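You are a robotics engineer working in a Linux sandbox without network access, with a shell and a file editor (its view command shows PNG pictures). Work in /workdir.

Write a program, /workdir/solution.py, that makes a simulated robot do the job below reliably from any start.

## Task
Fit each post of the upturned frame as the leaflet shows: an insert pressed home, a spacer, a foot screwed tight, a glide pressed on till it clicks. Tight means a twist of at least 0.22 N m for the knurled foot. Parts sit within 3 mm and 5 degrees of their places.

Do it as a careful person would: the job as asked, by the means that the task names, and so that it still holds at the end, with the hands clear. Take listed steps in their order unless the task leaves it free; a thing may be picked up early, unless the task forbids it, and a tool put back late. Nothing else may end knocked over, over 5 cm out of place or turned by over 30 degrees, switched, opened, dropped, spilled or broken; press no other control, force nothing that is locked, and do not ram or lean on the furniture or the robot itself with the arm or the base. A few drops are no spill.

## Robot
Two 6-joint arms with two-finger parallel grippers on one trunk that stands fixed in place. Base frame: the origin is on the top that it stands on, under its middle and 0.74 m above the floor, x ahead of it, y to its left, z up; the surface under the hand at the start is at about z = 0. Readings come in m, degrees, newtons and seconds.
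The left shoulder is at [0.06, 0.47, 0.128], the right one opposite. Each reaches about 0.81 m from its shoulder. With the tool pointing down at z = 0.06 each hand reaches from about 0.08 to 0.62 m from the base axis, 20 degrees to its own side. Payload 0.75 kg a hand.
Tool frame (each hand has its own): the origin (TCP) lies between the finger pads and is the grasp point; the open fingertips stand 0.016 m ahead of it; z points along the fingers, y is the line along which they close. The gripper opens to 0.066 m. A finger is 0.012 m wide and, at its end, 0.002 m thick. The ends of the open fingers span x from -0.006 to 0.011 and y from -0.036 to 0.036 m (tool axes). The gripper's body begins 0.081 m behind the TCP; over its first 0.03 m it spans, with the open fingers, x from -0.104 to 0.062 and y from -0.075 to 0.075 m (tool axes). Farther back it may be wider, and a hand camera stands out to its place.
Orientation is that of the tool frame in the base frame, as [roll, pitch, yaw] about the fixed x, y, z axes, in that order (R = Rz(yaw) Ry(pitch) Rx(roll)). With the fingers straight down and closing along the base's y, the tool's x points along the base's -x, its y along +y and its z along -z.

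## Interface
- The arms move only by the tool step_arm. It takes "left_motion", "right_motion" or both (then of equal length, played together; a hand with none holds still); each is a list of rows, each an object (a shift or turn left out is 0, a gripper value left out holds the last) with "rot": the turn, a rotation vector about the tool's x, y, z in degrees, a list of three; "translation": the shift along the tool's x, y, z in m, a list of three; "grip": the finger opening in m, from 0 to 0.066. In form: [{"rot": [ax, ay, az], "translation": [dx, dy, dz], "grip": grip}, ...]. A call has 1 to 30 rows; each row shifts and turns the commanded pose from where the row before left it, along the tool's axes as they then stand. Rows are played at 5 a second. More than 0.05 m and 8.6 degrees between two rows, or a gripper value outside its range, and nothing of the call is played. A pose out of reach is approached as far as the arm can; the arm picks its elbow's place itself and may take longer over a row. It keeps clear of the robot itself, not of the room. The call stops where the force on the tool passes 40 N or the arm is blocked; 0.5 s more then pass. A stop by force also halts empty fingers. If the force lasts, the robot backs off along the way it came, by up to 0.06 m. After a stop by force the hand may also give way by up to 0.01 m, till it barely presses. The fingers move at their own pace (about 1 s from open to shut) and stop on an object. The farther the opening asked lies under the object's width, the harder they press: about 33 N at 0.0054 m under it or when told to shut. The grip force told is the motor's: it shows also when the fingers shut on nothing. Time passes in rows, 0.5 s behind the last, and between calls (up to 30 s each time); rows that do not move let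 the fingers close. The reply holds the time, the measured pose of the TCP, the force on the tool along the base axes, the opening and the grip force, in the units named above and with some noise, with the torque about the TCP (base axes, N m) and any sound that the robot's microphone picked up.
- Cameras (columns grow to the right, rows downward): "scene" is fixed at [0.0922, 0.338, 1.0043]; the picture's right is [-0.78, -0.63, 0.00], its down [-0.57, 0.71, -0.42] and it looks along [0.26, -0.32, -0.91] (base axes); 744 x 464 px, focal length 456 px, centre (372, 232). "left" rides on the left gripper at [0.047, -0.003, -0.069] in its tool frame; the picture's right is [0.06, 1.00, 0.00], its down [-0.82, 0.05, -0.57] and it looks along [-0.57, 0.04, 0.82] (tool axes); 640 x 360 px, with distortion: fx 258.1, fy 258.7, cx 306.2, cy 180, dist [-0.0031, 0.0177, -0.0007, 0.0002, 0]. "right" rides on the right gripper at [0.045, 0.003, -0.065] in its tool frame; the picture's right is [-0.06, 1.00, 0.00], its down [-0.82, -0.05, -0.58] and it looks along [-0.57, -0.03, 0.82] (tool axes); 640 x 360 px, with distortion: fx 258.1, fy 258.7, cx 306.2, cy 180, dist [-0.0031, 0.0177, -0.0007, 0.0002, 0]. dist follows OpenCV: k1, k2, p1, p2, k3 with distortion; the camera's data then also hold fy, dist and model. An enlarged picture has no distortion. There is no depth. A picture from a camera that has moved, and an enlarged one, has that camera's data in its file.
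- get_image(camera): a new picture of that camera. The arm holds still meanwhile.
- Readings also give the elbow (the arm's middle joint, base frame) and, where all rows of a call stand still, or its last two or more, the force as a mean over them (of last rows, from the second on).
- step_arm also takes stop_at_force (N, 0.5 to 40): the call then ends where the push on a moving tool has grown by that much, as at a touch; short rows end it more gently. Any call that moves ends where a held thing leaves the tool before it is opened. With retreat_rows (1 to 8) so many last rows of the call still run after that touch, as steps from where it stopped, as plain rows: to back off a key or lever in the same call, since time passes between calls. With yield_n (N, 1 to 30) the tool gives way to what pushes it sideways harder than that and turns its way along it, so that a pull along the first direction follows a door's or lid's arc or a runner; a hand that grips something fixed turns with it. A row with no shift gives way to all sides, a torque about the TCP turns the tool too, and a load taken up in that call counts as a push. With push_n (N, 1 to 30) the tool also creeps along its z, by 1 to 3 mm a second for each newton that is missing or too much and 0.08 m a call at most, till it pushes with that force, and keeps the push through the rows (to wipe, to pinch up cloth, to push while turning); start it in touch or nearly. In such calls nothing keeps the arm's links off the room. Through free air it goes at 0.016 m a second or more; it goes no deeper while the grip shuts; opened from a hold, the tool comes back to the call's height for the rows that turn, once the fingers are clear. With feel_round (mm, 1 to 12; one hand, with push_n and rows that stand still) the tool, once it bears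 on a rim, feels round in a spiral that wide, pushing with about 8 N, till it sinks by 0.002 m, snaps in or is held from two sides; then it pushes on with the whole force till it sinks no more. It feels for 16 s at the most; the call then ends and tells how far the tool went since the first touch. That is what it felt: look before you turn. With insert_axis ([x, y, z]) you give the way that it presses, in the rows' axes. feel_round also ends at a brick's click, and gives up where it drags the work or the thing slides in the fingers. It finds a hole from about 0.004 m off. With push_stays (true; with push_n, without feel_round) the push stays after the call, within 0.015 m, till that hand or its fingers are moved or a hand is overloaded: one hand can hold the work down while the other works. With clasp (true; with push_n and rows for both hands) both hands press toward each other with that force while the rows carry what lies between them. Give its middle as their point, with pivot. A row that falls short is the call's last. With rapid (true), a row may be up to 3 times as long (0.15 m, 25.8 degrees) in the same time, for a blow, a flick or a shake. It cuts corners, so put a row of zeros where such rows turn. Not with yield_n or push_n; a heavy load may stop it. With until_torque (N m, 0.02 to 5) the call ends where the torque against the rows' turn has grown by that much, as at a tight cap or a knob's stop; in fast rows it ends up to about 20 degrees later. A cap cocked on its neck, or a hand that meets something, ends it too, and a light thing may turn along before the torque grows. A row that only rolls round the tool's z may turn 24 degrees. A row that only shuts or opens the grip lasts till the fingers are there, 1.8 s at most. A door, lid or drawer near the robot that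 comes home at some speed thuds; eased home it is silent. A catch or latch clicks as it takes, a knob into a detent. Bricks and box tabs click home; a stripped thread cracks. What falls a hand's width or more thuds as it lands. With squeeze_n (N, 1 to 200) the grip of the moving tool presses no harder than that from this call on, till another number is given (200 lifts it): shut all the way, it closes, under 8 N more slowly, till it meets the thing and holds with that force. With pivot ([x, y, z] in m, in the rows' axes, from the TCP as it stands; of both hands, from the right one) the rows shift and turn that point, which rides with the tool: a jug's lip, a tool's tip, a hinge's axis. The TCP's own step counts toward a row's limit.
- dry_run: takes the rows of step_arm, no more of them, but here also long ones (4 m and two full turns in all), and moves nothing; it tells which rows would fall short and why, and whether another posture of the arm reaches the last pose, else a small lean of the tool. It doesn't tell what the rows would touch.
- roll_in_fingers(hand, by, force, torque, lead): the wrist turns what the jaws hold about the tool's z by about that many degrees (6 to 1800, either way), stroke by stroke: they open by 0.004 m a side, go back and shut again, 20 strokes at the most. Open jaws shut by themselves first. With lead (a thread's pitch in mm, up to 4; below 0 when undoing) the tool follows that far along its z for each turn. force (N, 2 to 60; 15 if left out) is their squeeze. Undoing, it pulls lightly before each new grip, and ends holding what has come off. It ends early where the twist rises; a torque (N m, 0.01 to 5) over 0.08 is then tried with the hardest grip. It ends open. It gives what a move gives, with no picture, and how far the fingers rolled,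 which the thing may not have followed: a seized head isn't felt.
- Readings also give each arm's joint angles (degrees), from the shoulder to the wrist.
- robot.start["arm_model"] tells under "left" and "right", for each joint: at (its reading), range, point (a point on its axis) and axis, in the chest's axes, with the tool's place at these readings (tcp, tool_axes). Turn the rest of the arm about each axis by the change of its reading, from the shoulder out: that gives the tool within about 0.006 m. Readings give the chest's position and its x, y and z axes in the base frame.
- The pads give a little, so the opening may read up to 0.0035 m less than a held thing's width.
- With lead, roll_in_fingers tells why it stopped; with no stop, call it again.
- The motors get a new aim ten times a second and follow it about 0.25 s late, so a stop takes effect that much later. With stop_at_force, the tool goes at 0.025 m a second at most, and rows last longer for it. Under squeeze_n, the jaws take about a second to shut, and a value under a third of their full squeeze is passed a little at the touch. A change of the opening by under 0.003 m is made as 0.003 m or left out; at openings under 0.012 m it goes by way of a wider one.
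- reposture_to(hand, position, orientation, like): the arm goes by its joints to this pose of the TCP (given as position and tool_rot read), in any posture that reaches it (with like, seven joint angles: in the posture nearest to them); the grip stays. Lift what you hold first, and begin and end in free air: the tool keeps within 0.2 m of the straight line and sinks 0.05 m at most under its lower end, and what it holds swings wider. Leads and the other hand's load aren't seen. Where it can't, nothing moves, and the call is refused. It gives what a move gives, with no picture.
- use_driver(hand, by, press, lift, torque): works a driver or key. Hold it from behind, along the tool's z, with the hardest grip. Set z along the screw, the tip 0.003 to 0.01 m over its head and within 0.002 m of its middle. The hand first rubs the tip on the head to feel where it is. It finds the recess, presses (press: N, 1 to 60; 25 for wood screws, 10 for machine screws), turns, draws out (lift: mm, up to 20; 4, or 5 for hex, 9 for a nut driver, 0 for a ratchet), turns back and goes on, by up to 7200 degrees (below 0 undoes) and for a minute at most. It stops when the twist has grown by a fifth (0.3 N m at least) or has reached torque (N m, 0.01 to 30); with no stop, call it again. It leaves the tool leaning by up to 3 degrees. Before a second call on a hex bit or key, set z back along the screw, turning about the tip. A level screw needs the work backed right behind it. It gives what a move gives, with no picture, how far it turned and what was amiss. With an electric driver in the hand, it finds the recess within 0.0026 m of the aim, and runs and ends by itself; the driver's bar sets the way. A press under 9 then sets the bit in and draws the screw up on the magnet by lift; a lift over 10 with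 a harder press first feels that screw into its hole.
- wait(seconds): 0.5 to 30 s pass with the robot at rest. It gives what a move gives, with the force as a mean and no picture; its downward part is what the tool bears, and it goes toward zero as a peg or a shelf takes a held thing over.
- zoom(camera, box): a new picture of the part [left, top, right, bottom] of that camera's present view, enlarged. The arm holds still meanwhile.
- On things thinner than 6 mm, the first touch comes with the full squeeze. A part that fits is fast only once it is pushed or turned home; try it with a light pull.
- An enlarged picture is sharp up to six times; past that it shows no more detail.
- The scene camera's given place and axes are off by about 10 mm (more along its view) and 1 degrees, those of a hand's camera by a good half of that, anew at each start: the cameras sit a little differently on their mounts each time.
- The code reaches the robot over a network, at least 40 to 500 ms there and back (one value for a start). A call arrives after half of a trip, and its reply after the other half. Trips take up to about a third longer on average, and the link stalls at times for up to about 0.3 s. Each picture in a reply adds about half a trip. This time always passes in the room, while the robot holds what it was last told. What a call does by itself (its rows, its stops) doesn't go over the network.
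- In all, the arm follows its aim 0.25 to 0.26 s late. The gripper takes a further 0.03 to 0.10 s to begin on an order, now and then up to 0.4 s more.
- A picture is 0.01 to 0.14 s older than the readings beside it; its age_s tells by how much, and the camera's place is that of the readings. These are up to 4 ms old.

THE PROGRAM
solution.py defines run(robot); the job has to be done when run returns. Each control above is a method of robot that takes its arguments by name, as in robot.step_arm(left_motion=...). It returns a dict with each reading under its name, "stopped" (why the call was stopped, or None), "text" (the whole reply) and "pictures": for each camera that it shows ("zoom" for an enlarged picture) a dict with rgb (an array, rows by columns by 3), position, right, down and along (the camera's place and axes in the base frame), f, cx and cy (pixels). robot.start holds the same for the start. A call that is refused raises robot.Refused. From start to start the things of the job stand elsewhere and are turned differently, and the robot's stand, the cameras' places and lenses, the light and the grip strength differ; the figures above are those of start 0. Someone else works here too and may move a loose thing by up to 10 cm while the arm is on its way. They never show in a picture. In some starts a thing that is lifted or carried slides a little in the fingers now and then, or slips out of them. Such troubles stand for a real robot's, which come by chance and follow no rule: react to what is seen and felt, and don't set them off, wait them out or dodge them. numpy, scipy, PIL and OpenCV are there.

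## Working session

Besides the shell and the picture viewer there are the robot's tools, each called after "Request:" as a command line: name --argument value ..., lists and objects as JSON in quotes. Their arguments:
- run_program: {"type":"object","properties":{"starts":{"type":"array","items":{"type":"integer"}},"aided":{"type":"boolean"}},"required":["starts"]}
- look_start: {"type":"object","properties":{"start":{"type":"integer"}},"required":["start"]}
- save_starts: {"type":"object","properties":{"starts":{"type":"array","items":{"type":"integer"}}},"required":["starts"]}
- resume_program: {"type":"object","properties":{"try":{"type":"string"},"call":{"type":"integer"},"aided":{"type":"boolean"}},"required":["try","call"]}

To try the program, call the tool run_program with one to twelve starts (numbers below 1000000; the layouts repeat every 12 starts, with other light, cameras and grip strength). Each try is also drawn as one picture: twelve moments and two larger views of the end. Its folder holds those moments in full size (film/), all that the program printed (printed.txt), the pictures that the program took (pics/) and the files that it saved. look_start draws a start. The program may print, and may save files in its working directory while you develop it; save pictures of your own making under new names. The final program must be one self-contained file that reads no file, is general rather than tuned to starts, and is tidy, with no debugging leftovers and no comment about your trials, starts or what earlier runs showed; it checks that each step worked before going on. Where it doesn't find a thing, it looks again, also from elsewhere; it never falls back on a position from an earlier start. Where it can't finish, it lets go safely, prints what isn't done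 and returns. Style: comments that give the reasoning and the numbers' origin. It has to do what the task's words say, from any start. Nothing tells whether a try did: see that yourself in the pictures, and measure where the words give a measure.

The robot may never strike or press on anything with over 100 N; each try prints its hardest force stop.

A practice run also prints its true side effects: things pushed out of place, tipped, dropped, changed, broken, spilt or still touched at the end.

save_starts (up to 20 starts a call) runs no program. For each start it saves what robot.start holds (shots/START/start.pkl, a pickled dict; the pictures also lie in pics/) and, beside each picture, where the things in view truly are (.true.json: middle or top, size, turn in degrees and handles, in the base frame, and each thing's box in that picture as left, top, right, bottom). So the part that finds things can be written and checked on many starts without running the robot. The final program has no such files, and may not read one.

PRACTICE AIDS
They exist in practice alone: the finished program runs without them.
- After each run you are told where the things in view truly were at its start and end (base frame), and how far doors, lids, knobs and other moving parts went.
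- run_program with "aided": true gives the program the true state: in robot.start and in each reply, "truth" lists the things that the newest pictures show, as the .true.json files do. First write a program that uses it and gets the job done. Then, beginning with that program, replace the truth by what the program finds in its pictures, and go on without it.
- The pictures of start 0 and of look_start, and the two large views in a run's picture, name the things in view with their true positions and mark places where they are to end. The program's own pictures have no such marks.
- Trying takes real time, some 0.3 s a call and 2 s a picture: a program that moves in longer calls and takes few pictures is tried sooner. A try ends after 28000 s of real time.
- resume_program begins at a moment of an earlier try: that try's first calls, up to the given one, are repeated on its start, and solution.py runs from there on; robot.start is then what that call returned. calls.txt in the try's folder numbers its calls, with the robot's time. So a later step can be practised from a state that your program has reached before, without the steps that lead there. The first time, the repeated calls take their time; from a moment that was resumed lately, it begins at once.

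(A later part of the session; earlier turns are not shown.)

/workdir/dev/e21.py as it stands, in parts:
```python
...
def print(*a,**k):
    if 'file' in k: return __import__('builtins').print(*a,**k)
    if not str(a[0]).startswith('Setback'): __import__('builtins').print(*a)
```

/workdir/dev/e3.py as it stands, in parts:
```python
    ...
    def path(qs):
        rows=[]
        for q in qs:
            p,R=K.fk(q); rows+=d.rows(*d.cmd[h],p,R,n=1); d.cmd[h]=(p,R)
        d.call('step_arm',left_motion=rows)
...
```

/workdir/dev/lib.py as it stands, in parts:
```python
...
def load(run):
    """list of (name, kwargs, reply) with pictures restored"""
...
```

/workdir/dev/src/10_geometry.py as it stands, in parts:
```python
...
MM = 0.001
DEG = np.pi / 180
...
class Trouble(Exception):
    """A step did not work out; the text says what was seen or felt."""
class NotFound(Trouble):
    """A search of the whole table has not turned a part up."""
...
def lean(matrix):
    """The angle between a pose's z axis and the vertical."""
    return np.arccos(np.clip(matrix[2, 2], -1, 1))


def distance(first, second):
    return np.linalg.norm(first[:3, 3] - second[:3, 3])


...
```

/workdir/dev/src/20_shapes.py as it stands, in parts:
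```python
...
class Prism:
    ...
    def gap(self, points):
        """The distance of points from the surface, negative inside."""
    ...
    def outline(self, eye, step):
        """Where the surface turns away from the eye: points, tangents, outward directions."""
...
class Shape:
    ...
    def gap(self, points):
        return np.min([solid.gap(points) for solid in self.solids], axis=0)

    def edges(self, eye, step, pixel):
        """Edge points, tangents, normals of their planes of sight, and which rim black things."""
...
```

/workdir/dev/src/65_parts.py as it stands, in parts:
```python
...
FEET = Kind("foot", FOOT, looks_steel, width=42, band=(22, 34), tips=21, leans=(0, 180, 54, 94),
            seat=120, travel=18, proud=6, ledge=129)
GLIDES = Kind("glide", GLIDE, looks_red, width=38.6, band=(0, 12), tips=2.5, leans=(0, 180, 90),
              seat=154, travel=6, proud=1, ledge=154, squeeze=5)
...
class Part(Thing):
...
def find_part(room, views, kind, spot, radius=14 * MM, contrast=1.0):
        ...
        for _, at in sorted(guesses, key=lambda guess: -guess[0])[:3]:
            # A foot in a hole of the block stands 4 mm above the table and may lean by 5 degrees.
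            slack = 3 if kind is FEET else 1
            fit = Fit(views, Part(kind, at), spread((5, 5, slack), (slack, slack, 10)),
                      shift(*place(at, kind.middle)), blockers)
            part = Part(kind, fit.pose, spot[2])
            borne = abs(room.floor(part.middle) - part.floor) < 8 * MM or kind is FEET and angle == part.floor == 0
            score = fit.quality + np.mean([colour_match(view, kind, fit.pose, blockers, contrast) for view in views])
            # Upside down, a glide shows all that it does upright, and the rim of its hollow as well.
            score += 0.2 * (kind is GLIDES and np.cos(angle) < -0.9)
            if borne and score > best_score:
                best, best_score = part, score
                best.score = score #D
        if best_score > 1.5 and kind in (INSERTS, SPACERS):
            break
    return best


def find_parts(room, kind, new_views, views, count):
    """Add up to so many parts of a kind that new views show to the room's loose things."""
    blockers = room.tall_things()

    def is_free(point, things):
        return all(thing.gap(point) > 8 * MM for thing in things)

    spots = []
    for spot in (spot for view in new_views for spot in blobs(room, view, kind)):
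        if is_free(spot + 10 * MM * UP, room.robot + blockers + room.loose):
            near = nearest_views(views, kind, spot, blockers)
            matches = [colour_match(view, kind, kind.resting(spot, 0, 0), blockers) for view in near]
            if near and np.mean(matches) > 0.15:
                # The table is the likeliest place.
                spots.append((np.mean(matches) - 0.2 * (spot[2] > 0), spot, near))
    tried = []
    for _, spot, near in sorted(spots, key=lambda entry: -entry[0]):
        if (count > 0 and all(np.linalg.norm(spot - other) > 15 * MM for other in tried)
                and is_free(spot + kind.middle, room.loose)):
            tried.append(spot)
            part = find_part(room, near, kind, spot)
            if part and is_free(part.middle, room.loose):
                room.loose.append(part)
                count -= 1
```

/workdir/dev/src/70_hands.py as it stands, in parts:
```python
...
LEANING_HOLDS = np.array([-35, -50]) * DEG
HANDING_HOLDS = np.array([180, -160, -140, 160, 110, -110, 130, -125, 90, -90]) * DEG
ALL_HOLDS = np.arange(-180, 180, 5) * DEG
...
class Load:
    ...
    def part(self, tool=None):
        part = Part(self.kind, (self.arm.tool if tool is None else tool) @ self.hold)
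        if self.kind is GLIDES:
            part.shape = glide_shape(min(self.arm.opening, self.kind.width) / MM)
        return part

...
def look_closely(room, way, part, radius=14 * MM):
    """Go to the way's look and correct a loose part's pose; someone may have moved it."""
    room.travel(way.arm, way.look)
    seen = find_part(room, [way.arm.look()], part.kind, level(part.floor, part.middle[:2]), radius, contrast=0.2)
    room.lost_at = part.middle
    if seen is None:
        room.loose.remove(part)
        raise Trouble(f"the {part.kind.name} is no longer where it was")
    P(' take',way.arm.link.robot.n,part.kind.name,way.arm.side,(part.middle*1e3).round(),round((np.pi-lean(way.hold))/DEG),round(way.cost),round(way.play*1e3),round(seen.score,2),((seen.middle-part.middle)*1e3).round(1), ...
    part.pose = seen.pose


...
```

```bash
cd /workdir/dev; cat > /tmp/w/g10.py <<'E'
import pickle, numpy as np
O=pickle.load(open('/tmp/w/ff0.pkl','rb'))+pickle.load(open('/tmp/w/ff1.pkl','rb'))
print(len(O), O[0][:5], O[0][5][:2])
for near in (True,False):
  for c in (0,54,94,180,None):
    q=[]
    for run,n,cls,nr,_,r in O:
        if nr==near and cls==c:
            xs=[x for x in r if c is None or abs(x[0]-cls)<6]
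            if xs: q.append(max(xs,key=lambda x:x[1]+x[4])[1])
    print(near,c,len(q),np.sort(q)[:9].round(2), np.sort(q)[-3:].round(2))
E
python /tmp/w/g10.py
```

```text
156 ('023_start0', 187, 0, np.False_, array([ 0.17679519, -0.02754829,  0.02      ])) [(0, np.float64(0.8817204301075269), 93, np.float32(0.9954546), np.float32(0.966481), array([[ 9.99975809e-01, -5.80390412e-04,  6.93136308e-03,
         1.76391563e-01],
       [ 6.83158856e-04,  9.99889745e-01, -1.48334329e-02,
        -2.80089629e-02],
       [-6.92198968e-03,  1.48378093e-02,  9.99865954e-01,
        -2.13438458e-03],
       [ 0.00000000e+00,  0.00000000e+00,  0.00000000e+00,
         1.00000000e+00]])), (180, np.float64(0.4805194805194805), 77, np.float32(0.9914887), np.float32(0.93837625), array([[-9.97284072e-01,  2.83599633e-04, -7.36505258e-02,
         1.74871349e-01],
       [-2.75242838e-03,  9.99150535e-01,  4.11173128e-02,
        -2.87118777e-02],
       [ 7.35996231e-02,  4.12083590e-02, -9.96436133e-01,
         4.47365294e-02],
       [ 0.00000000e+00,  0.00000000e+00,  0.00000000e+00,
         1.00000000e+00]]))]
True 0 29 [0.02 0.02 0.06 0.71 0.72 0.74 0.77 0.77 0.78] [0.96 0.96 0.98]
True 54 26 [0.49 0.54 0.55 0.55 0.56 0.62 0.63 0.63 0.64] [0.81 0.83 0.9 ]
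True 94 9 [0.5  0.5  0.55 0.57 0.64 0.64 0.71 0.72 0.78] [0.71 0.72 0.78]
True 180 10 [0.74 0.75 0.78 0.78 0.82 0.83 0.87 0.87 0.9 ] [0.87 0.9  0.97]
True None 0 [] []
False 0 30 [0.7  0.71 0.72 0.72 0.75 0.75 0.75 0.76 0.77] [0.91 0.91 1.  ]
False 54 29 [0.23 0.23 0.34 0.4  0.45 0.52 0.53 0.6  0.69] [0.88 0.91 0.93]
False 94 9 [0.56 0.68 0.76 0.78 0.79 0.82 0.83 0.86 0.89] [0.83 0.86 0.89]
False 180 14 [0.61 0.62 0.67 0.68 0.71 0.72 0.77 0.78 0.79] [0.84 0.86 0.92]
False None 0 [] []
```

```bash
cd /workdir/dev/src; cat 60_survey*
```

```text
# ---------------------------------------------------------------------------
# Maps of the table
# ---------------------------------------------------------------------------

CELL = 5 * MM
GRID = np.stack(np.meshgrid(np.arange(-0.05, 0.8, CELL), np.arange(-0.8, 0.8, CELL), indexing="ij"), -1)


def level(height, cells=GRID):
    return np.concatenate([cells, np.full(cells.shape[:-1] + (1,), height)], axis=-1)


@functools.lru_cache(maxsize=6)
def shades(view):
    """Per pixel: brightness, redness and yellowness, each as a share of the table's.

    The table's colour is taken from the picture itself, as light and colour cast differ.
    """
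    brightness = view.channels[..., 0] + 5
    colour = view.channels[..., 1:] / brightness[..., None]
    wooden = ((view.hidden == 0) & (colour[..., 0] > 0.08) & (colour[..., 0] < 0.45)
              & (colour[..., 1] > 0.2) & (brightness > 50))
    maps = np.dstack([brightness, colour])
    return maps / (np.median(maps[wooden], axis=0) if wooden.any() else (150, 0.2, 0.4))


def ramp(values, zero, one):
    return np.clip((values - zero) / (one - zero), 0, 1).astype(np.float32)


def darkness(view):
    return ramp(shades(view)[..., 0], 0.65, 0.45)


def woodenness(view):
    brightness, red, yellow = np.moveaxis(shades(view), 2, 0)
    return ramp(np.hypot(red - 1, yellow - 1), 0.7, 0.4) * ramp(brightness, 0.4, 0.55)


def whiteness(view):
    brightness, red, yellow = np.moveaxis(shades(view), 2, 0)
    return ramp(yellow, 0.7, 0.5) * ramp(red, 1.0, 0.7) * ramp(brightness, 0.9, 1.1)


TIDY = 0.02    # specks in the wood make up less than this share of a spot


def clutter(view, spot, blockers):
    """The share of the table within 35 mm of a spot that shows edges or is not of its wood."""
    offsets = np.array([(x, y, 0) for x in range(-35, 36, 2) for y in range(-35, 36, 2) if np.hypot(x, y) < 35])
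    points = spot + offsets * MM
    # Points just beside a blocker would count its edges, so those are left out as well.
    seen = np.all([view.shows(points + aside * 8 * MM, blockers) for aside in np.vstack([np.eye(3)[:2], -np.eye(3)[:2]])], axis=0)
    pixels = view.project(points[seen])
    odd = (sample(woodenness(view), pixels) < 0.5) | (np.linalg.norm(sample(view.edge_field(), pixels), axis=1) > 0.15)
    return odd.mean() if seen.mean() > 0.3 else 1.0


def likely_places(views, clues, yaws, count):
    """The poses on the table at which points of a thing look most as they should.

    Each clue is a function that rates a view's pixels from 0 to 1, points of the thing, and the
    weight of their mean rating.
    """
    layers = []
    for rating, points, weight in clues:
        rated = [(view, rating(view)) for view in views]
        for height in np.unique(points[:, 2]):
            cells = level(height)
            seen = [view.shows(cells) for view in views]
            total = sum(shown * (sample(image, view.project(cells)) - 0.5)
                        for shown, (view, image) in zip(seen, rated))
            layer = weight / len(points) * total / np.maximum(sum(seen), 1)
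            layers.append((layer, points[points[:, 2] == height]))
    scores = np.zeros((len(yaws),) + GRID.shape[:2])
    for score, yaw in zip(scores, yaws):
        for layer, points in layers:
            for step in np.round(place(turn_z(yaw), points)[:, :2] / CELL).astype(int):
                score += np.roll(layer, -step, axis=(0, 1))
    scores[:, GRID[..., 1] < AREA_Y[0] + 0.15] = -np.inf
    places = []
    for _ in range(count):
        turn, row, column = np.unravel_index(scores.argmax(), scores.shape)
        places.append(shift(*GRID[row, column]) @ turn_z(yaws[turn]))
        scores[:, np.linalg.norm(GRID - GRID[row, column], axis=-1) < 30 * MM] = -np.inf
    return places


def ring_points(half_x, half_y, height):
    """Points round a level rectangle; sizes in mm."""
    return Prism(half_x, half_y, 1, 0, 0).ring(height * MM, 25 * MM)[0]


# ---------------------------------------------------------------------------
# Finding the frame, and the arms' errors by it
# ---------------------------------------------------------------------------

# What joint offsets, the arm's base and the camera's mount may be off by, from the robot's data.
ERROR_SPREAD = np.r_[np.array([1.5, 1.5, 1.5, 2.5, 2.5, 2.5]) * DEG, np.full(3, 6 * MM),
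                     np.full(3, 7 * MM), np.full(3, 0.6 * DEG)]


def sight_frame(view, guess):
    """The frame as one view shows it, if the camera is up to 7 degrees off; None if it isn't there."""
    edges = Edges(view, Thing(FRAME, guess), spacing=5)
    angles = np.arange(-7, 7.1, 0.5) * DEG
    turns = np.array(list(itertools.product(angles, angles, np.array([-3, 0, 3]) * DEG)))
    moves = np.tile(np.eye(4), (len(turns), 1, 1))
    moves[:, :3, :3] = Rotation.from_rotvec(turns).as_matrix()
    moves = view.pose @ moves @ inverse(view.pose)
    scores, fits = edges.agreement(moves), []
    for _ in range(4):
        best = scores.argmax()
        scores[np.abs(turns - turns[best])[:, :2].max(axis=1) < 1.2 * DEG] = -np.inf
        fit = Fit([view], Thing(FRAME, moves[best] @ guess), np.r_[np.full(3, 30 * MM), np.full(3, 8 * DEG)],
                  windows=(8, 6, 4, 4, 2.5, 1.5, 1.5))
        fits.append(fit)
        if fit.quality > 0.85:
            break
    fit = max(fits, key=lambda fit: fit.quality)
    return fit if fit.quality > 0.7 and fit.seen > 0.4 else None


def find_frame(views):
    """The frame in the newest view: a black rectangle of rails and posts round an open middle."""
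    posts = np.array([place(at, [0, 0, height]) for at in POST_PLACES for height in (0.05, 0.11)])
    clues = [(darkness, ring_points(125, 75, 80), 1), (darkness, ring_points(125, 75, 15), 1),
             (darkness, posts, 1), (darkness, ring_points(60, 15, 50), -0.5),
             (darkness, ring_points(190, 140, 50), -1.5)]
    for guess in likely_places(views, clues, np.arange(0, 180, 5) * DEG, 3):
        fit = sight_frame(views[-1], guess)
        if fit:
            return guess, fit
    return None, None


def calibrate(arm, sightings, frame, frame_spread):
    """Set the arm's errors so that all its sightings show one frame, standing on the table."""
    measured = []
    for view, seen, information in sightings:
        # The model is good to about 0.3 mm and 0.1 degrees, however sharp the picture is.
        floor = np.diag(np.r_[np.full(3, 0.3 * MM), np.full(3, 0.1 * DEG)] ** 2)
        weight = np.linalg.cholesky(np.linalg.inv(np.linalg.inv(information + np.eye(6)) + floor)).T
        measured.append((view.joints, inverse(seen), weight))

    def frame_at(unknowns):
        x, y, yaw = unknowns[15:] * frame_spread * [1, 1, 5]
        return frame @ shift(x, y) @ turn_z(yaw)

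    def misses(unknowns):
        errors, at = unknowns[:15] * ERROR_SPREAD, frame_at(unknowns)
        return np.concatenate([unknowns] + [
            weight @ to_vector(unseen @ inverse(arm.camera_at(joints, errors)) @ at)
            for joints, unseen, weight in measured])

    result = least_squares(misses, np.r_[arm.errors / ERROR_SPREAD, 0, 0, 0], loss="soft_l1", f_scale=2)
    arm.errors = result.x[:15] * ERROR_SPREAD
    return frame_at(result.x), np.abs(result.fun[18:]).reshape(-1, 6).max(axis=1)


def find_leaflet(views, blockers):
    """The leaflet: a white board with bare table before and beside its foot."""
    def unless_dark(rating):
        # What is dark is the frame in front of it, and tells nothing either way.
        return lambda view: rating(view) + darkness(view) / 2

    along = range(-200, 201, 25)
    board = place(LEAFLET_LEAN, np.array([(0, y, z) for y in along for z in (15, 80)]) * MM)
    before = np.array([(-20, y, 0) for y in along]) * MM
    beside = np.array([(x, y, 0) for x in (10, 30, 50) for y in (-230, 230)]) * MM
    clues = [(unless_dark(whiteness), board, 3), (unless_dark(woodenness), before, 1),
             (unless_dark(woodenness), beside, 1)]
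    for guess in likely_places(views, clues, np.arange(-30, 31, 3) * DEG, 6):
        fit = Fit(views, Thing(LEAFLET, guess), np.array([20, 30, 0.1, 0.1, 30, 60]) * MM,
                  blockers=blockers, windows=(12, 8, 5, 3, 2))
        if fit.quality > 0.5:
            return fit
    return None


def find_block(views, blockers):
    """The block: a square of paler wood than the table's, with a dark hole near each corner."""
    def pale(view):
        rating = woodenness(view) * ramp(shades(view)[..., 0], 0.85, 1.15)
        return np.where(view.silhouette(blockers), np.float32(0.5), rating)

    def pitted(view):
        pits = cv2.morphologyEx(shades(view)[..., 0].astype(np.float32), cv2.MORPH_BLACKHAT, np.ones((15, 15)))
        return ramp(pits, 0.1, 0.4) * (view.silhouette(blockers) == 0)

    rim = ring_points(62, 62, 22)
    clues = [(pitted, np.array([place(at, BLOCK_TOP * UP) for at in BLOCK_HOLES]), 1),
             (pale, np.vstack([ring_points(55, 55, 22), ring_points(20, 20, 22)]), 2),
             (pale, ring_points(70, 70, 22), -1)]
    for guess in likely_places(views, clues, np.arange(0, 90, 4) * DEG, 6):
        best = sorted(views, key=lambda view: distance(view.pose, guess) - view.shows(place(guess, rim), blockers).mean())
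        fit = Fit(best[:3], Thing(BLOCK, guess), spread((6, 6, 0.3), (0.1, 0.1, 4)),
                  blockers=blockers, windows=(6, 4, 2.5, 1.5))
        if fit.quality > 0.65 and fit.seen > 0.2:
            return fit
    return None


# ---------------------------------------------------------------------------
# Looking round
# ---------------------------------------------------------------------------

# The stretch of table that belongs to this job; another job is laid out to the right of it.
AREA_X, AREA_Y = (0.02, 0.72), (-0.42, 0.64)
AREA = level(20 * MM, np.array(list(itertools.product(np.arange(*AREA_X, 0.035), np.arange(*AREA_Y, 0.035)))))


class Survey:
    """Chooses where to look from, and keeps the views of the table."""

    def __init__(self, room):
        self.room, self.views = room, []
        # Spots that looked bare, but where setting a part down has failed.
        self.bad_spots = []
        self.random = np.random.default_rng(0)

    def viewpoints(self, arm, count):
        """Joint angles, drawn at random, for looks at the table from a safe height."""
        found = []
        while len(found) < count:
            drawn = []
            for x, y, z, azimuth, tilt in self.random.uniform(
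                    (0.12, -0.4, 0.22, -np.pi, -10 * DEG), (0.55, 0.65, 0.32, np.pi, 40 * DEG), (200, 5)):
                joints = arm.joints_for(shift(x, y, z) @ tool_attitude(azimuth, tilt))
                # The hand stays out of the other one's parking place and keeps its forearm unrolled.
                if joints is not None and y * np.sign(arm.shoulder[1]) > -0.2 and abs(joints[3]) < 50 * DEG:
                    drawn.append(joints)
            found += [joints for joints, gap in zip(drawn, self.room.clearance(arm, drawn, OPEN))
                      if gap > 30 * MM]
        return found[:count]

    def look_from(self, arm, joints):
        try:
            self.room.travel(arm, joints)
        except Trouble as trouble:
            # A view from wherever the hand has got to serves as well.
            print(f"Setback: {trouble}.")
        self.views.append(arm.look())
        return self.views[-1]

    def coverage(self, view):
        """How well a view shows each spot of the area: in full up to 0.35 m, where a spacer is 19 pixels wide."""
        ranges = np.linalg.norm(AREA - view.eye, axis=1)
        return view.shows(AREA, self.room.tall_things()) * ramp(ranges, 0.6, 0.35)

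    def look_at_most_of(self, wanted, arms):
        """Take the view that shows most of what is wanted, and scale down what it has shown."""
        options = [(arm, joints) for arm in arms for joints in self.viewpoints(arm, 60)]
        view = self.look_from(*max(options, key=lambda option: wanted @ self.coverage(option[0].preview(option[1]))))
        wanted *= 1 - 0.8 * self.coverage(view)
        return view

    def frame_viewpoints(self, arm, frame):
        """Joint angles, drawn at random, from which the camera sees much of the frame."""
        corners = place(frame, np.vstack([ring_points(140, 90, 30), ring_points(125, 75, 120)]))
        options = self.viewpoints(arm, 150)
        shown = np.array([arm.preview(joints).shows(corners).mean() * (distance(arm.camera_at(joints), frame) < 0.48)
                          for joints in options])
        return [joints for joints, share in zip(options, shown) if share >= min(0.55, 0.8 * shown.max())]

    def calibrate_on_frame(self, arm, frame, frame_spread):
        """Look at the frame from eight postures that differ as much as they can."""
        sightings, visited = [], []
        for _ in range(14):
            options = self.frame_viewpoints(arm, frame)
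            visited.append(max(options, key=lambda joints: min(
                (np.linalg.norm((joints - other) * [3, 2, 2, 1.5, 2, 0.7]) for other in visited), default=0)))
            view = self.look_from(arm, visited[-1])
            fit = sight_frame(view, frame) or find_frame([view])[1]
            if fit:
                # The frame looks the same when turned half round.
                seen = fit.pose if fit.pose[:3, 0] @ frame[:3, 0] > 0 else fit.pose @ turn_z(np.pi)
                sightings.append((view, inverse(view.pose) @ seen, fit.information))
                frame, misses = calibrate(arm, sightings, frame, frame_spread)
                if (misses < 3).sum() >= 8:
                    break
        if len(sightings) < 5:
            raise Trouble(f"the {arm.side} camera does not make out the frame")
        # With the errors known, each view is fitted again from close by, with narrower masks.
        arm.calibrated = True
        views = [arm.register(view) for view, _, _ in sightings]
        fits = [Fit([view], Thing(FRAME, frame), np.r_[np.full(3, 5 * MM), np.full(3, 2 * DEG)]) for view in views]
        frame, _ = calibrate(arm, [(view, inverse(view.pose) @ fit.pose, fit.information)
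                                   for view, fit in zip(views, fits) if fit.quality > 0.6], frame, frame_spread)
        for view in self.views + [arm.first_view]:
            if view.arm is arm:
                arm.register(view)
        return frame

    def explore(self):
        """Find frame, leaflet and block, and what both arms are off by."""
        room = self.room
        left, right = room.arms
        # The frame has to be within both arms' reach, so the search starts between them.
        wanted = np.exp(-np.linalg.norm(AREA[:, :2] - (0.33, 0.1), axis=1) / 0.15)
        for _ in range(10):
            frame, fit = find_frame([self.look_at_most_of(wanted, [left])])
            if fit:
                break
        else:
            raise Trouble("the frame was not found")
        frame = self.calibrate_on_frame(left, frame, 30 * MM)
        room.frame = Thing(FRAME, self.calibrate_on_frame(right, frame, 0.3 * MM))
        wanted = np.exp(-np.abs(AREA[:, 0] - 0.55) / 0.1)
        for _ in range(6):
            self.look_at_most_of(wanted, room.arms)
            leaflet = find_leaflet(self.views, [room.frame])
            if leaflet:
                break
        else:
            raise Trouble("the leaflet, which the hands have to keep clear of, was not found")
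        self.mark_leaflet(leaflet)
        self.mark_block()

    def mark_leaflet(self, leaflet):
        """It leans back against the wall, and more of its kind may stand beyond the area."""
        room = self.room
        room.leaflet, front = [leaflet, Thing(LEAFLET_STAND, leaflet.pose)], leaflet.pose[0, 3]
        room.unexplored = [box((front + 0.22, 1), (-1, 1), 1), box((front - 0.02, 1), (-1, AREA_Y[0] + 0.03), 0.28),
                           box((0, 1), (-1, AREA_Y[0]), 0.07), None]
        self.mark_table_edge()

    def mark_block(self):
        """Its top would pass for bare table. If there is none to be seen, the work goes on without."""
        wanted = np.exp(-np.abs(AREA[:, 1]) / 0.2)
        for _ in range(4):
            found = find_block(self.views, self.room.tall_things())
            if found:
                self.room.blocks = [found]
                return
            self.look_at_most_of(wanted, self.room.arms)

    def bare_table(self):
        """A map of where the views show the table's wood; what lies or stands there hides it."""
        cells = level(0)
        total, count = np.zeros(GRID.shape[:2]), np.zeros(GRID.shape[:2])
        for view in self.views:
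            seen = view.shows(cells) & (np.linalg.norm(cells - view.eye, axis=-1) < 0.7)
            total += seen * sample(woodenness(view), view.project(cells))
            count += seen
        return total / np.maximum(count, 1)

    def mark_table_edge(self):
        """A sink stands left of the table, with its rim 0.13 m higher."""
        wooden = (self.bare_table() > 0.5)[(GRID[:, 0, 0] > 0.2) & (GRID[:, 0, 0] < 0.6)]
        edge = GRID[0, wooden.mean(axis=0) > 0.25, 1].max()
        self.room.unexplored[-1] = box((0.15, 1), (edge + 25 * MM, 1), 0.15)

    def find_frame_again(self):
        """Where the frame stands now that it may have been moved; a new place has to be seen twice."""
        room, frame = self.room, self.room.frame.pose
        arm = next(arm for arm in room.arms if not arm.load)
        room.unexplored.append(box(*(frame[:2, 3:] + [-0.28, 0.28]), 0.17))
        try:
            for _ in range(8):
                view = self.look_from(arm, self.frame_viewpoints(arm, frame)[0])
                fit = sight_frame(view, frame) or find_frame([view])[1]
                if fit:
                    level_frame = Thing(FRAME, shift(*fit.pose[:2, 3]) @ turn_z(heading(fit.pose[:, 0])))
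                    fit = Fit([view], level_frame, spread((10, 10, 1), (0.3, 0.3, 3)), windows=(12, 8, 4, 2.5, 1.5))
                if fit and fit.quality > 0.6:
                    # Of its two like ends, each post is taken to be the one nearer its old place.
                    turned = wrap(heading(fit.pose[:, 0]) - heading(frame[:, 0]), np.pi)
                    moved = distance(frame, fit.pose)
                    frame = shift(*fit.pose[:2, 3]) @ turn_z(heading(frame[:, 0]) + turned)
                    if moved < 4 * MM and abs(turned) < 2 * DEG:
                        return frame
        finally:
            room.unexplored.pop()
        raise Trouble("the frame was not found again")

    def search(self, kind):
        """Look for a part: first where one went missing, then everywhere."""
        room, fresh = self.room, []
        wanted = np.full(len(AREA), 0.02)
        if room.lost_at is not None:
            wanted += np.exp(-np.linalg.norm(AREA[:, :2] - room.lost_at[:2], axis=1) / 0.08)
        for _ in range(12):
            fresh.append(self.look_at_most_of(wanted, room.arms))
            find_parts(room, kind, fresh[-1:], fresh, 4)
            if any(part.kind is kind for part in room.loose):
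                return
        raise NotFound(f"no {kind.name} was found")

    def free_spots(self, arms):
        """Spots that the views show to be bare, those nearest to the arms first."""
        room, spots = self.room, level(0, AREA[:, :2])
        gaps = np.min([thing.gap(spots + 20 * MM * UP) for thing in room.robot + room.everything()]
                      + [np.linalg.norm(spots - spot, axis=1) for spot in self.bad_spots], axis=0)
        inside = np.abs(place(inverse(room.frame.pose), spots)[:, :2]) < (0.15, 0.1)
        spots = spots[(gaps > 55 * MM) & ~inside.all(axis=1) & (spots[:, 0] > 0.1)]
        # An arm is at its most exact about 0.35 m from its shoulder.
        strain = np.max([np.abs(np.linalg.norm(spots[:, :2] - arm.shoulder[:2], axis=1) - 0.35) for arm in arms], axis=0)
        for spot in spots[np.argsort(strain)][:120]:
            views = nearest_views(self.views, FEET, spot, room.tall_things())
            if views and np.median([clutter(view, spot, room.tall_things()) for view in views]) < TIDY:
                yield spot
```

```bash
cd /workdir/dev/src; cat 50_room*; cat ../e0.py; cat ../e21.py; cat ../build.py
```

```text
# ---------------------------------------------------------------------------
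# Keeping clear
# ---------------------------------------------------------------------------

CLUTTER_TOP = 45 * MM    # nothing that lies about on the table (tubes, block, parts) is higher
BODY_MARGIN = 5 * MM     # the hand's body is known less well than its fingertips
FOREARM_RADIUS, UPPER_ARM_RADIUS = 35 * MM, 55 * MM

# Spheres (x, y, z, radius in mm, tool frame) round crossbar, cameras, motor and wrist.
HAND_BODY = np.array([(x, y, -96, 19) for x in (-9, 9) for y in (-58, -29, 0, 29, 58)]
                     + [(-88, 0, -108, 31), (-50, 0, -118, 22), (49, 0, -80, 18),
                        (-6, 0, -120, 36), (0, 0, -160, 32)]) * MM


def finger_spheres(opening):
    """Spheres round the two wedge-shaped fingers."""
    spheres = []
    for back in (1, 8, 17, 28, 40, 54, 74):
        radius = 1 + 0.235 * min(back, 60)
        low, high = max(-2 - 0.44 * back, -27), min(9 + 0.3 * back, 25)
        spheres += [(x, side * (opening / 2 / MM + radius), 16 - back, radius)
                    for x in np.linspace(low + radius, high - radius, 3) for side in (1, -1)]
    return np.array(spheres) * MM


def box(x_range, y_range, top):
    """An upright box on the table, as an obstacle; sizes in m."""
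    (x0, x1), (y0, y1) = x_range, y_range
    solid = Prism((x1 - x0) / 2 / MM, (y1 - y0) / 2 / MM, 1, -100, top / MM)
    return Thing(Shape([solid]), shift((x0 + x1) / 2, (y0 + y1) / 2))


# About how far each joint moves the hand's outermost parts per radian.
JOINT_LEVERS = np.array([0.5, 0.5, 0.35, 0.2, 0.2, 0.12])


def detours():
    """Joint offsets for two via points: none, higher and higher arches, then swerves at random."""
    # Leaning the upper arm back lifts the hand and never takes it out of reach.
    lift = np.array([0, -1, 0, 0, 0, 0])
    for lifts in sorted(itertools.product((0, 6, 12, 20, 30, 42), repeat=2), key=sum):
        yield np.outer(lifts, lift) * DEG
    random = np.random.default_rng(0)
    for size in np.linspace(10, 35, 400) * DEG:
        yield size * (lift + random.normal(size=(2, 6)) * [0.4, 0.5, 0.7, 0.2, 0.6, 0.7])


class Room:
    """What is known to stand on the table, and ways round it."""

    def __init__(self, arms):
        self.arms = arms
        # The robot refuses to bring a hand nearer to an arm's base than this, as dry runs tell.
        mount = Shape([disc(109, 0, 45), disc(98, 0, 80), disc(82, 0, 105), disc(64, 0, 155)])
        self.robot = [Thing(Shape([disc(50, 0, 900)]), np.eye(4))]
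        self.robot += [Thing(mount, shift(*arm.shoulder[:2])) for arm in arms]
        # Until frame and leaflets are found, all the space that they might take up is avoided.
        self.unexplored = [box((-1, 1), (-1, 1), 0.15), box((0.49, 1), (-1, 1), 0.28)]
        self.frame, self.leaflet, self.blocks = None, [], []
        self.loose, self.fitted = [], []
        # Tool poses at which a grasp has failed, and the place where a part last went missing.
        self.balked, self.lost_at = [], None

    def tall_things(self):
        return ([self.frame] if self.frame else []) + self.leaflet + self.fitted

    def everything(self):
        return self.unexplored + self.tall_things() + self.blocks + self.loose

    def floor(self, spot):
        """The height of what lies under a spot: the frame, the block or the table."""
        above = np.r_[spot[:2], 1]
        return max(0, *(1 - thing.shape.entry(place(inverse(thing.pose), above), -UP[None])[0]
                        for thing in [self.frame] + self.blocks))

    def clearance(self, arm, path, opening, ignore=(), load=None):
        """For each joint vector, how far the arm (with a load) is from everything."""
        fingers = finger_spheres(opening)
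        if load:
            fingers = np.vstack([fingers, load.spheres()])
        hand = np.vstack([fingers, HAND_BODY])
        radii = np.r_[hand[:, 3], np.full(6, FOREARM_RADIUS)]

        def centres_at(joints):
            elbow, wrist, tool = arm.links(joints)
            return np.vstack([place(tool, hand[:, :3]), np.linspace(wrist, elbow, 6)])

        centres = np.array([centres_at(joints + arm.errors[:6]) for joints in path]) + arm.errors[6:9]
        is_body = np.arange(len(radii)) >= len(fingers)
        gaps = np.where(is_body, centres[..., 2] - CLUTTER_TOP / 2, np.inf)
        for thing in self.everything():
            if thing not in ignore:
                gaps = np.minimum(gaps, thing.gap(centres))
        gaps -= is_body * BODY_MARGIN
        # The robot keeps clear of itself by its own readings, so those count here.
        centres = np.array([centres_at(joints) for joints in path])
        for thing in self.robot:
            gaps = np.minimum(gaps, thing.gap(centres))
        upper = unit(centres[:, -1:] - arm.shoulder)
        reach = centres[:, :len(hand)] - arm.shoulder
        aside = reach - upper * np.maximum((reach * upper).sum(axis=2, keepdims=True), 0)
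        gaps[:, :len(hand)] = np.minimum(gaps[:, :len(hand)], np.linalg.norm(aside, axis=2) - UPPER_ARM_RADIUS)
        return (gaps - radii).min(axis=1)

    def route(self, arm, goal):
        """Joint vectors that lead to the goal with room to spare."""
        start, opening = arm.joints, arm.opening
        ends = self.clearance(arm, [start, goal], opening, load=arm.load)
        tips = [place(arm.tool_at(joints), FINGERTIP)[2] for joints in (start, goal)]
        for detour in detours():
            vias = np.clip([start, goal] + detour, *(arm.limits + np.array([6, -6]) * DEG).T)
            corners = [start, *vias, goal]
            path = np.vstack([np.linspace(a, b, int(np.abs(b - a) @ JOINT_LEVERS / (20 * MM)) + 2)
                              for a, b in zip(corners, corners[1:])])
            # The tool trails and sags on the way, so it needs 25 mm, and less only near its ends.
            along = np.r_[0, np.cumsum(np.abs(np.diff(path, axis=0)) @ JOINT_LEVERS)]
            needed = np.minimum(25 * MM, np.minimum(ends[0] + along / 8, ends[1] + (along[-1] - along) / 8))
            heights = np.array([place(arm.tool_at(joints), FINGERTIP)[2] for joints in path])
            if (vias[:, [2, 4]].min() > 10 * DEG and heights.min() > min(2 * CLUTTER_TOP, *tips) - 3 * MM
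                    and arm.outreach(path).min() > min(60 * MM, *arm.outreach(path[[0, -1]])) - 3 * MM
                    and np.all(self.clearance(arm, path, opening, load=arm.load) > needed - 3 * MM)):
                return [*vias, goal]
        raise Trouble(f"the {arm.side} hand has no free way")

    def travel(self, arm, goal):
        """Take an arm to joint angles; the other one makes way first."""
        for other in self.arms:
            if other is not arm and not other.parked:
                self.park(other)
        self.move(arm, goal)

    def move(self, arm, goal):
        arm.regain_aim()
        arm.bias, arm.parked = np.zeros(6), False
        stopped = arm.follow(self.route(arm, goal))["stopped"]
        if stopped:
            raise Trouble(f"the {arm.side} arm was stopped on its way: {stopped}")

    def park(self, arm):
        """Put the hand high up, ahead of its own shoulder and a little outward."""
        outward = np.sign(arm.shoulder[1]) * 12 * DEG
        spot = arm.shoulder[:2] + 0.28 * np.array([np.cos(outward), np.sin(outward)])
        self.move(arm, arm.joints_for(shift(*spot, 0.30) @ tool_attitude(outward, 15 * DEG)))
        arm.parked = True

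# chaos: staged drops
_rng=np.random.default_rng(os.getpid()+int(time.time())); _play=Arm.play; _grasp=grasp; CH=dict(left=None); CHAOS_P=0.4
def grasp(arm,part,squeeze=None):
    load=_grasp(arm,part,squeeze)
    CH['left']=int(_rng.choice([_rng.integers(1,12),_rng.integers(8,30),_rng.integers(25,70)],p=[.3,.5,.2])) if _rng.random()<CHAOS_P else None
    return load
def play(self,rows,**o):
    if self.load and CH['left'] is not None and 'until_torque' not in o:
        k=CH['left']; CH['left']-=len(rows)
        if k<len(rows) and not any('grip' in r for r in rows):
            CH['left']=None; load,self.load=self.load,None
            rows=[dict(r) for r in rows[:k+2]]; rows[k]['grip']=float(min(self.opening+.012,OPEN))
            _play(self,rows+[{}]*2); P('DROP',self.link.robot.n,load.kind.name,(self.tool[:3,3]*1e3).round()); self.lose_aim()
            _play(self,[{'grip':0.0}]); self.load=load
            if load.is_held(): return self.link.readings
            raise Trouble(f"the {load.kind.name} was dropped on purpose")
        CH['left']=max(CH['left'],0)
    return _play(self,rows,**o)
Arm.play=play
STEPS=70
def print(*a,**k):
    if 'file' in k: return __import__('builtins').print(*a,**k)
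    if not str(a[0]).startswith('Setback'): __import__('builtins').print(*a)
import sys,glob,re
src=''.join(open(f).read() for f in sorted(glob.glob('/workdir/dev/src/*.py')))
if len(sys.argv)>1: src+=open('/workdir/dev/rec.py').read()+''.join(open(f).read() for f in sys.argv[1:])
else: src=''.join(l for l in src.splitlines(True) if not l.rstrip().endswith('#D'))
open('/workdir/solution.py','w').write(src); compile(src,'solution.py','exec')
```

```bash
cd /workdir/dev; cat > /tmp/w/p6.py <<'E'
import sys; sys.path.insert(0,'/workdir/dev'); from ed import *
sub('65_parts','''            # Upside down, a glide shows all that it does upright, and the rim of its hollow as well.
            score += 0.2 * (kind is GLIDES and np.cos(angle) < -0.9)
            if borne and score > best_score:
''','''            # From near by, a glide that is upside down shows the rim of its hollow as well as its outline.
            score += 0.2 * (kind is GLIDES and np.cos(angle) < -0.9 and distance(views[0].pose, fit.pose) < 0.22)
            # The end of a steel tube has a foot's colour, and up to 0.42 of its edges.
            if borne and score > best_score and (kind is not FEET or fit.quality > 0.45):
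''')
sub('65_parts','''    tried = []
    for _, spot, near in sorted''','''    tried = [spot for other, spot in room.mistaken if other is kind]
    for _, spot, near in sorted''')
sub('65_parts','''all(np.linalg.norm(spot - other) > 15 * MM for other in tried)''','''all(np.linalg.norm(spot - other) > 15 * MM for other in tried)''')
sub('65_parts','''            if part and is_free(part.middle, room.loose):
''','''            if part and is_free(part.middle, room.loose):
''')
sub('50_room','''        self.balked, self.lost_at = [], None
''','''        self.balked, self.lost_at = [], None
        # Where something looked like a foot from afar, but not from near by.
        self.false_feet = []
''')
sub('65_parts','''    tried = [spot for other, spot in room.mistaken if other is kind]
''','''    tried = []
''')
sub('65_parts','''            if part and is_free(part.middle, room.loose):
''','''            if (part and is_free(part.middle, room.loose)
                    and not (kind is FEET and any(part.gap(other) < 0 for other in room.false_feet))):
''')
sub('70_hands','''        room.loose.remove(part)
        raise Trouble(f"the {part.kind.name} is no longer where it was")
''','''        room.loose.remove(part)
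        if part.kind is FEET and lean(part.pose) > 30 * DEG:
            room.false_feet.append(part.middle)
        raise Trouble(f"the {part.kind.name} is no longer where it was")
''')
sub('60_survey','''        raise NotFound(f"no {kind.name} was found")
''','''        room.false_feet.clear()
        raise NotFound(f"no {kind.name} was found")
''')
sub('70_hands','130, -125, 90, -90]','130, -125, 100, -100]')
E
python /tmp/w/p6.py; grep -n "def distance" -A3 src/10_geometry.py; grep -n "def gap" -A6 src/30_view.py src/20_shapes.py; python build.py e0.py; cat e0.py; cat rec.py | head -60
```

```text
90:def distance(first, second):
91-    return np.linalg.norm(first[:3, 3] - second[:3, 3])
92-
93-
src/30_view.py:114:    def gap(self, points):
src/30_view.py-115-        return self.shape.gap(place(inverse(self.pose), points))
src/30_view.py-116-
src/30_view.py-117-
src/30_view.py-118-class Edges:
src/30_view.py-119-    """The edges that a thing should show in a view, as short pieces."""
src/30_view.py-120-
--
src/30_view.py:210:    def gap(self, points):
src/30_view.py-211-        return self.shape.gap(place(inverse(self.pose), points))
src/30_view.py-212-
--
src/20_shapes.py:34:    def gap(self, points):
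src/20_shapes.py-35-        """The distance of points from the surface, negative inside."""
src/20_shapes.py-36-        local = place(inverse(self.at), points)
src/20_shapes.py-37-        side = np.abs(local[..., :2]) - self.core
src/20_shapes.py-38-        side = (np.linalg.norm(np.maximum(side, 0), axis=-1)
src/20_shapes.py-39-                + np.minimum(side.max(axis=-1), 0) - self.radius)
src/20_shapes.py-40-        end = np.maximum(self.ends[0] - local[..., 2], local[..., 2] - self.ends[1])
--
src/20_shapes.py:123:    def gap(self, points):
src/20_shapes.py-124-        return np.min([solid.gap(points) for solid in self.solids], axis=0)
src/20_shapes.py-125-
src/20_shapes.py-126-    def edges(self, eye, step, pixel):
src/20_shapes.py-127-        """Edge points, tangents, normals of their planes of sight, and which rim black things."""
src/20_shapes.py-128-        pieces = [solid.outline(eye, step) for solid in self.solids]
src/20_shapes.py-129-        for prism, height, side, _ in self.marks:


# ======================= DEV ONLY =======================
import pickle, time, sys, traceback, os
np.set_printoptions(precision=4,suppress=True,linewidth=170)
_out=None
def P(*a):
    global _out
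    if _out is None: _out=open('out.txt','w')
    print(*a,file=_out,flush=True)
class Rec:
    def __init__(s,robot):
        s._r=robot; s.start=robot.start; s.Refused=robot.Refused; s.n=0; s.truth=robot.start.get('truth'); s.f=open('rec.pkl','wb'); s._put('start',{},robot.start); s.t0=time.time()
    def _put(s,name,kw,r):
        rec=dict(r); rec['pictures']={c:{a:b for a,b in p.items() if a!='rgb'} for c,p in r.get('pictures',{}).items()}
        pickle.dump((name,kw,rec),s.f); s.f.flush()
    def __getattr__(s,name):
        def f(**kw):
            s.n+=1
            try: r=getattr(s._r,name)(**kw)
            except s.Refused as e:
                s._put(name,kw,{'refused':str(e)}); raise
            if r.get('truth'): s.truth=r['truth']
            s._put(name,kw,r); return r
        return f
def extra(r): return r['text'].split('chest axes')[1].split('\n',1)[-1].split(']]')[-1].replace('\n',' ')[:400]
KN={k.name:k for k in KINDS}
def _load(run):
    L=[]
    with open(run+'/rec.pkl','rb') as f:
        while True:
            try: L.append(pickle.load(f))
            except EOFError: break
    import glob
    fs=sorted([f for f in glob.glob(run+'/pics/*.png') if not f.split('/')[-1].startswith('000_')],key=lambda f:int(f.split('/')[-1].split('_')[0])); j=0
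    for i,(n,k,r) in enumerate(L):
        for c,p in r.get('pictures',{}).items():
            if i==0: p['file']=f'{run}/pics/000_{c}.png'
            else: p['file']=fs[j]; j+=1
    return L
def _pic(p): return dict(p,rgb=cv2.imread(p['file'])[:,:,::-1].copy())
def CK(job):
    room=job.room; rb=job.arms[0].link.robot
    with open('ck.pkl','ab') as f:
        pickle.dump(dict(n=rb.n,origin=getattr(job,'origin',os.getcwd()),errors=[a.errors for a in job.arms],frame=room.frame.pose,leaflet=room.leaflet[0].pose,
            loose=[(p.kind.name,p.pose) for p in room.loose],posts=[[k.name for k in p.kinds] for p in job.posts],proud=[p.proud for p in job.posts],flags=[(p.loose,p.snapped,p.binds) for p in job.posts],parked=[a.parked for a in job.arms]),f)
    P('CK',rb.n)
def RESUME(robot,run,n):
    run='/workdir/runs/'+run; ck=None
    with open(run+'/ck.pkl','rb') as f:
        while True:
            try: c=pickle.load(f)
            except EOFError: break
            if c['n']<=n: ck=c
    L=_load(ck['origin']); now=robot.start; robot.n=n
    robot.start=dict(L[0][2]); robot.start['pictures']={c:_pic(p) for c,p in robot.start['pictures'].items()}
    job=Job(robot); job.origin=ck['origin']; room=job.room; link=job.arms[0].link
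    for a,e,pk in zip(job.arms,ck['errors'],ck['parked']): a.errors=e; a.calibrated=True; a.register(a.first_view); a.parked=pk
    for i,(nm,k,r) in enumerate(L[:52]):
        if 'left_position' in r: link.readings=r
        if nm=='get_image':
```

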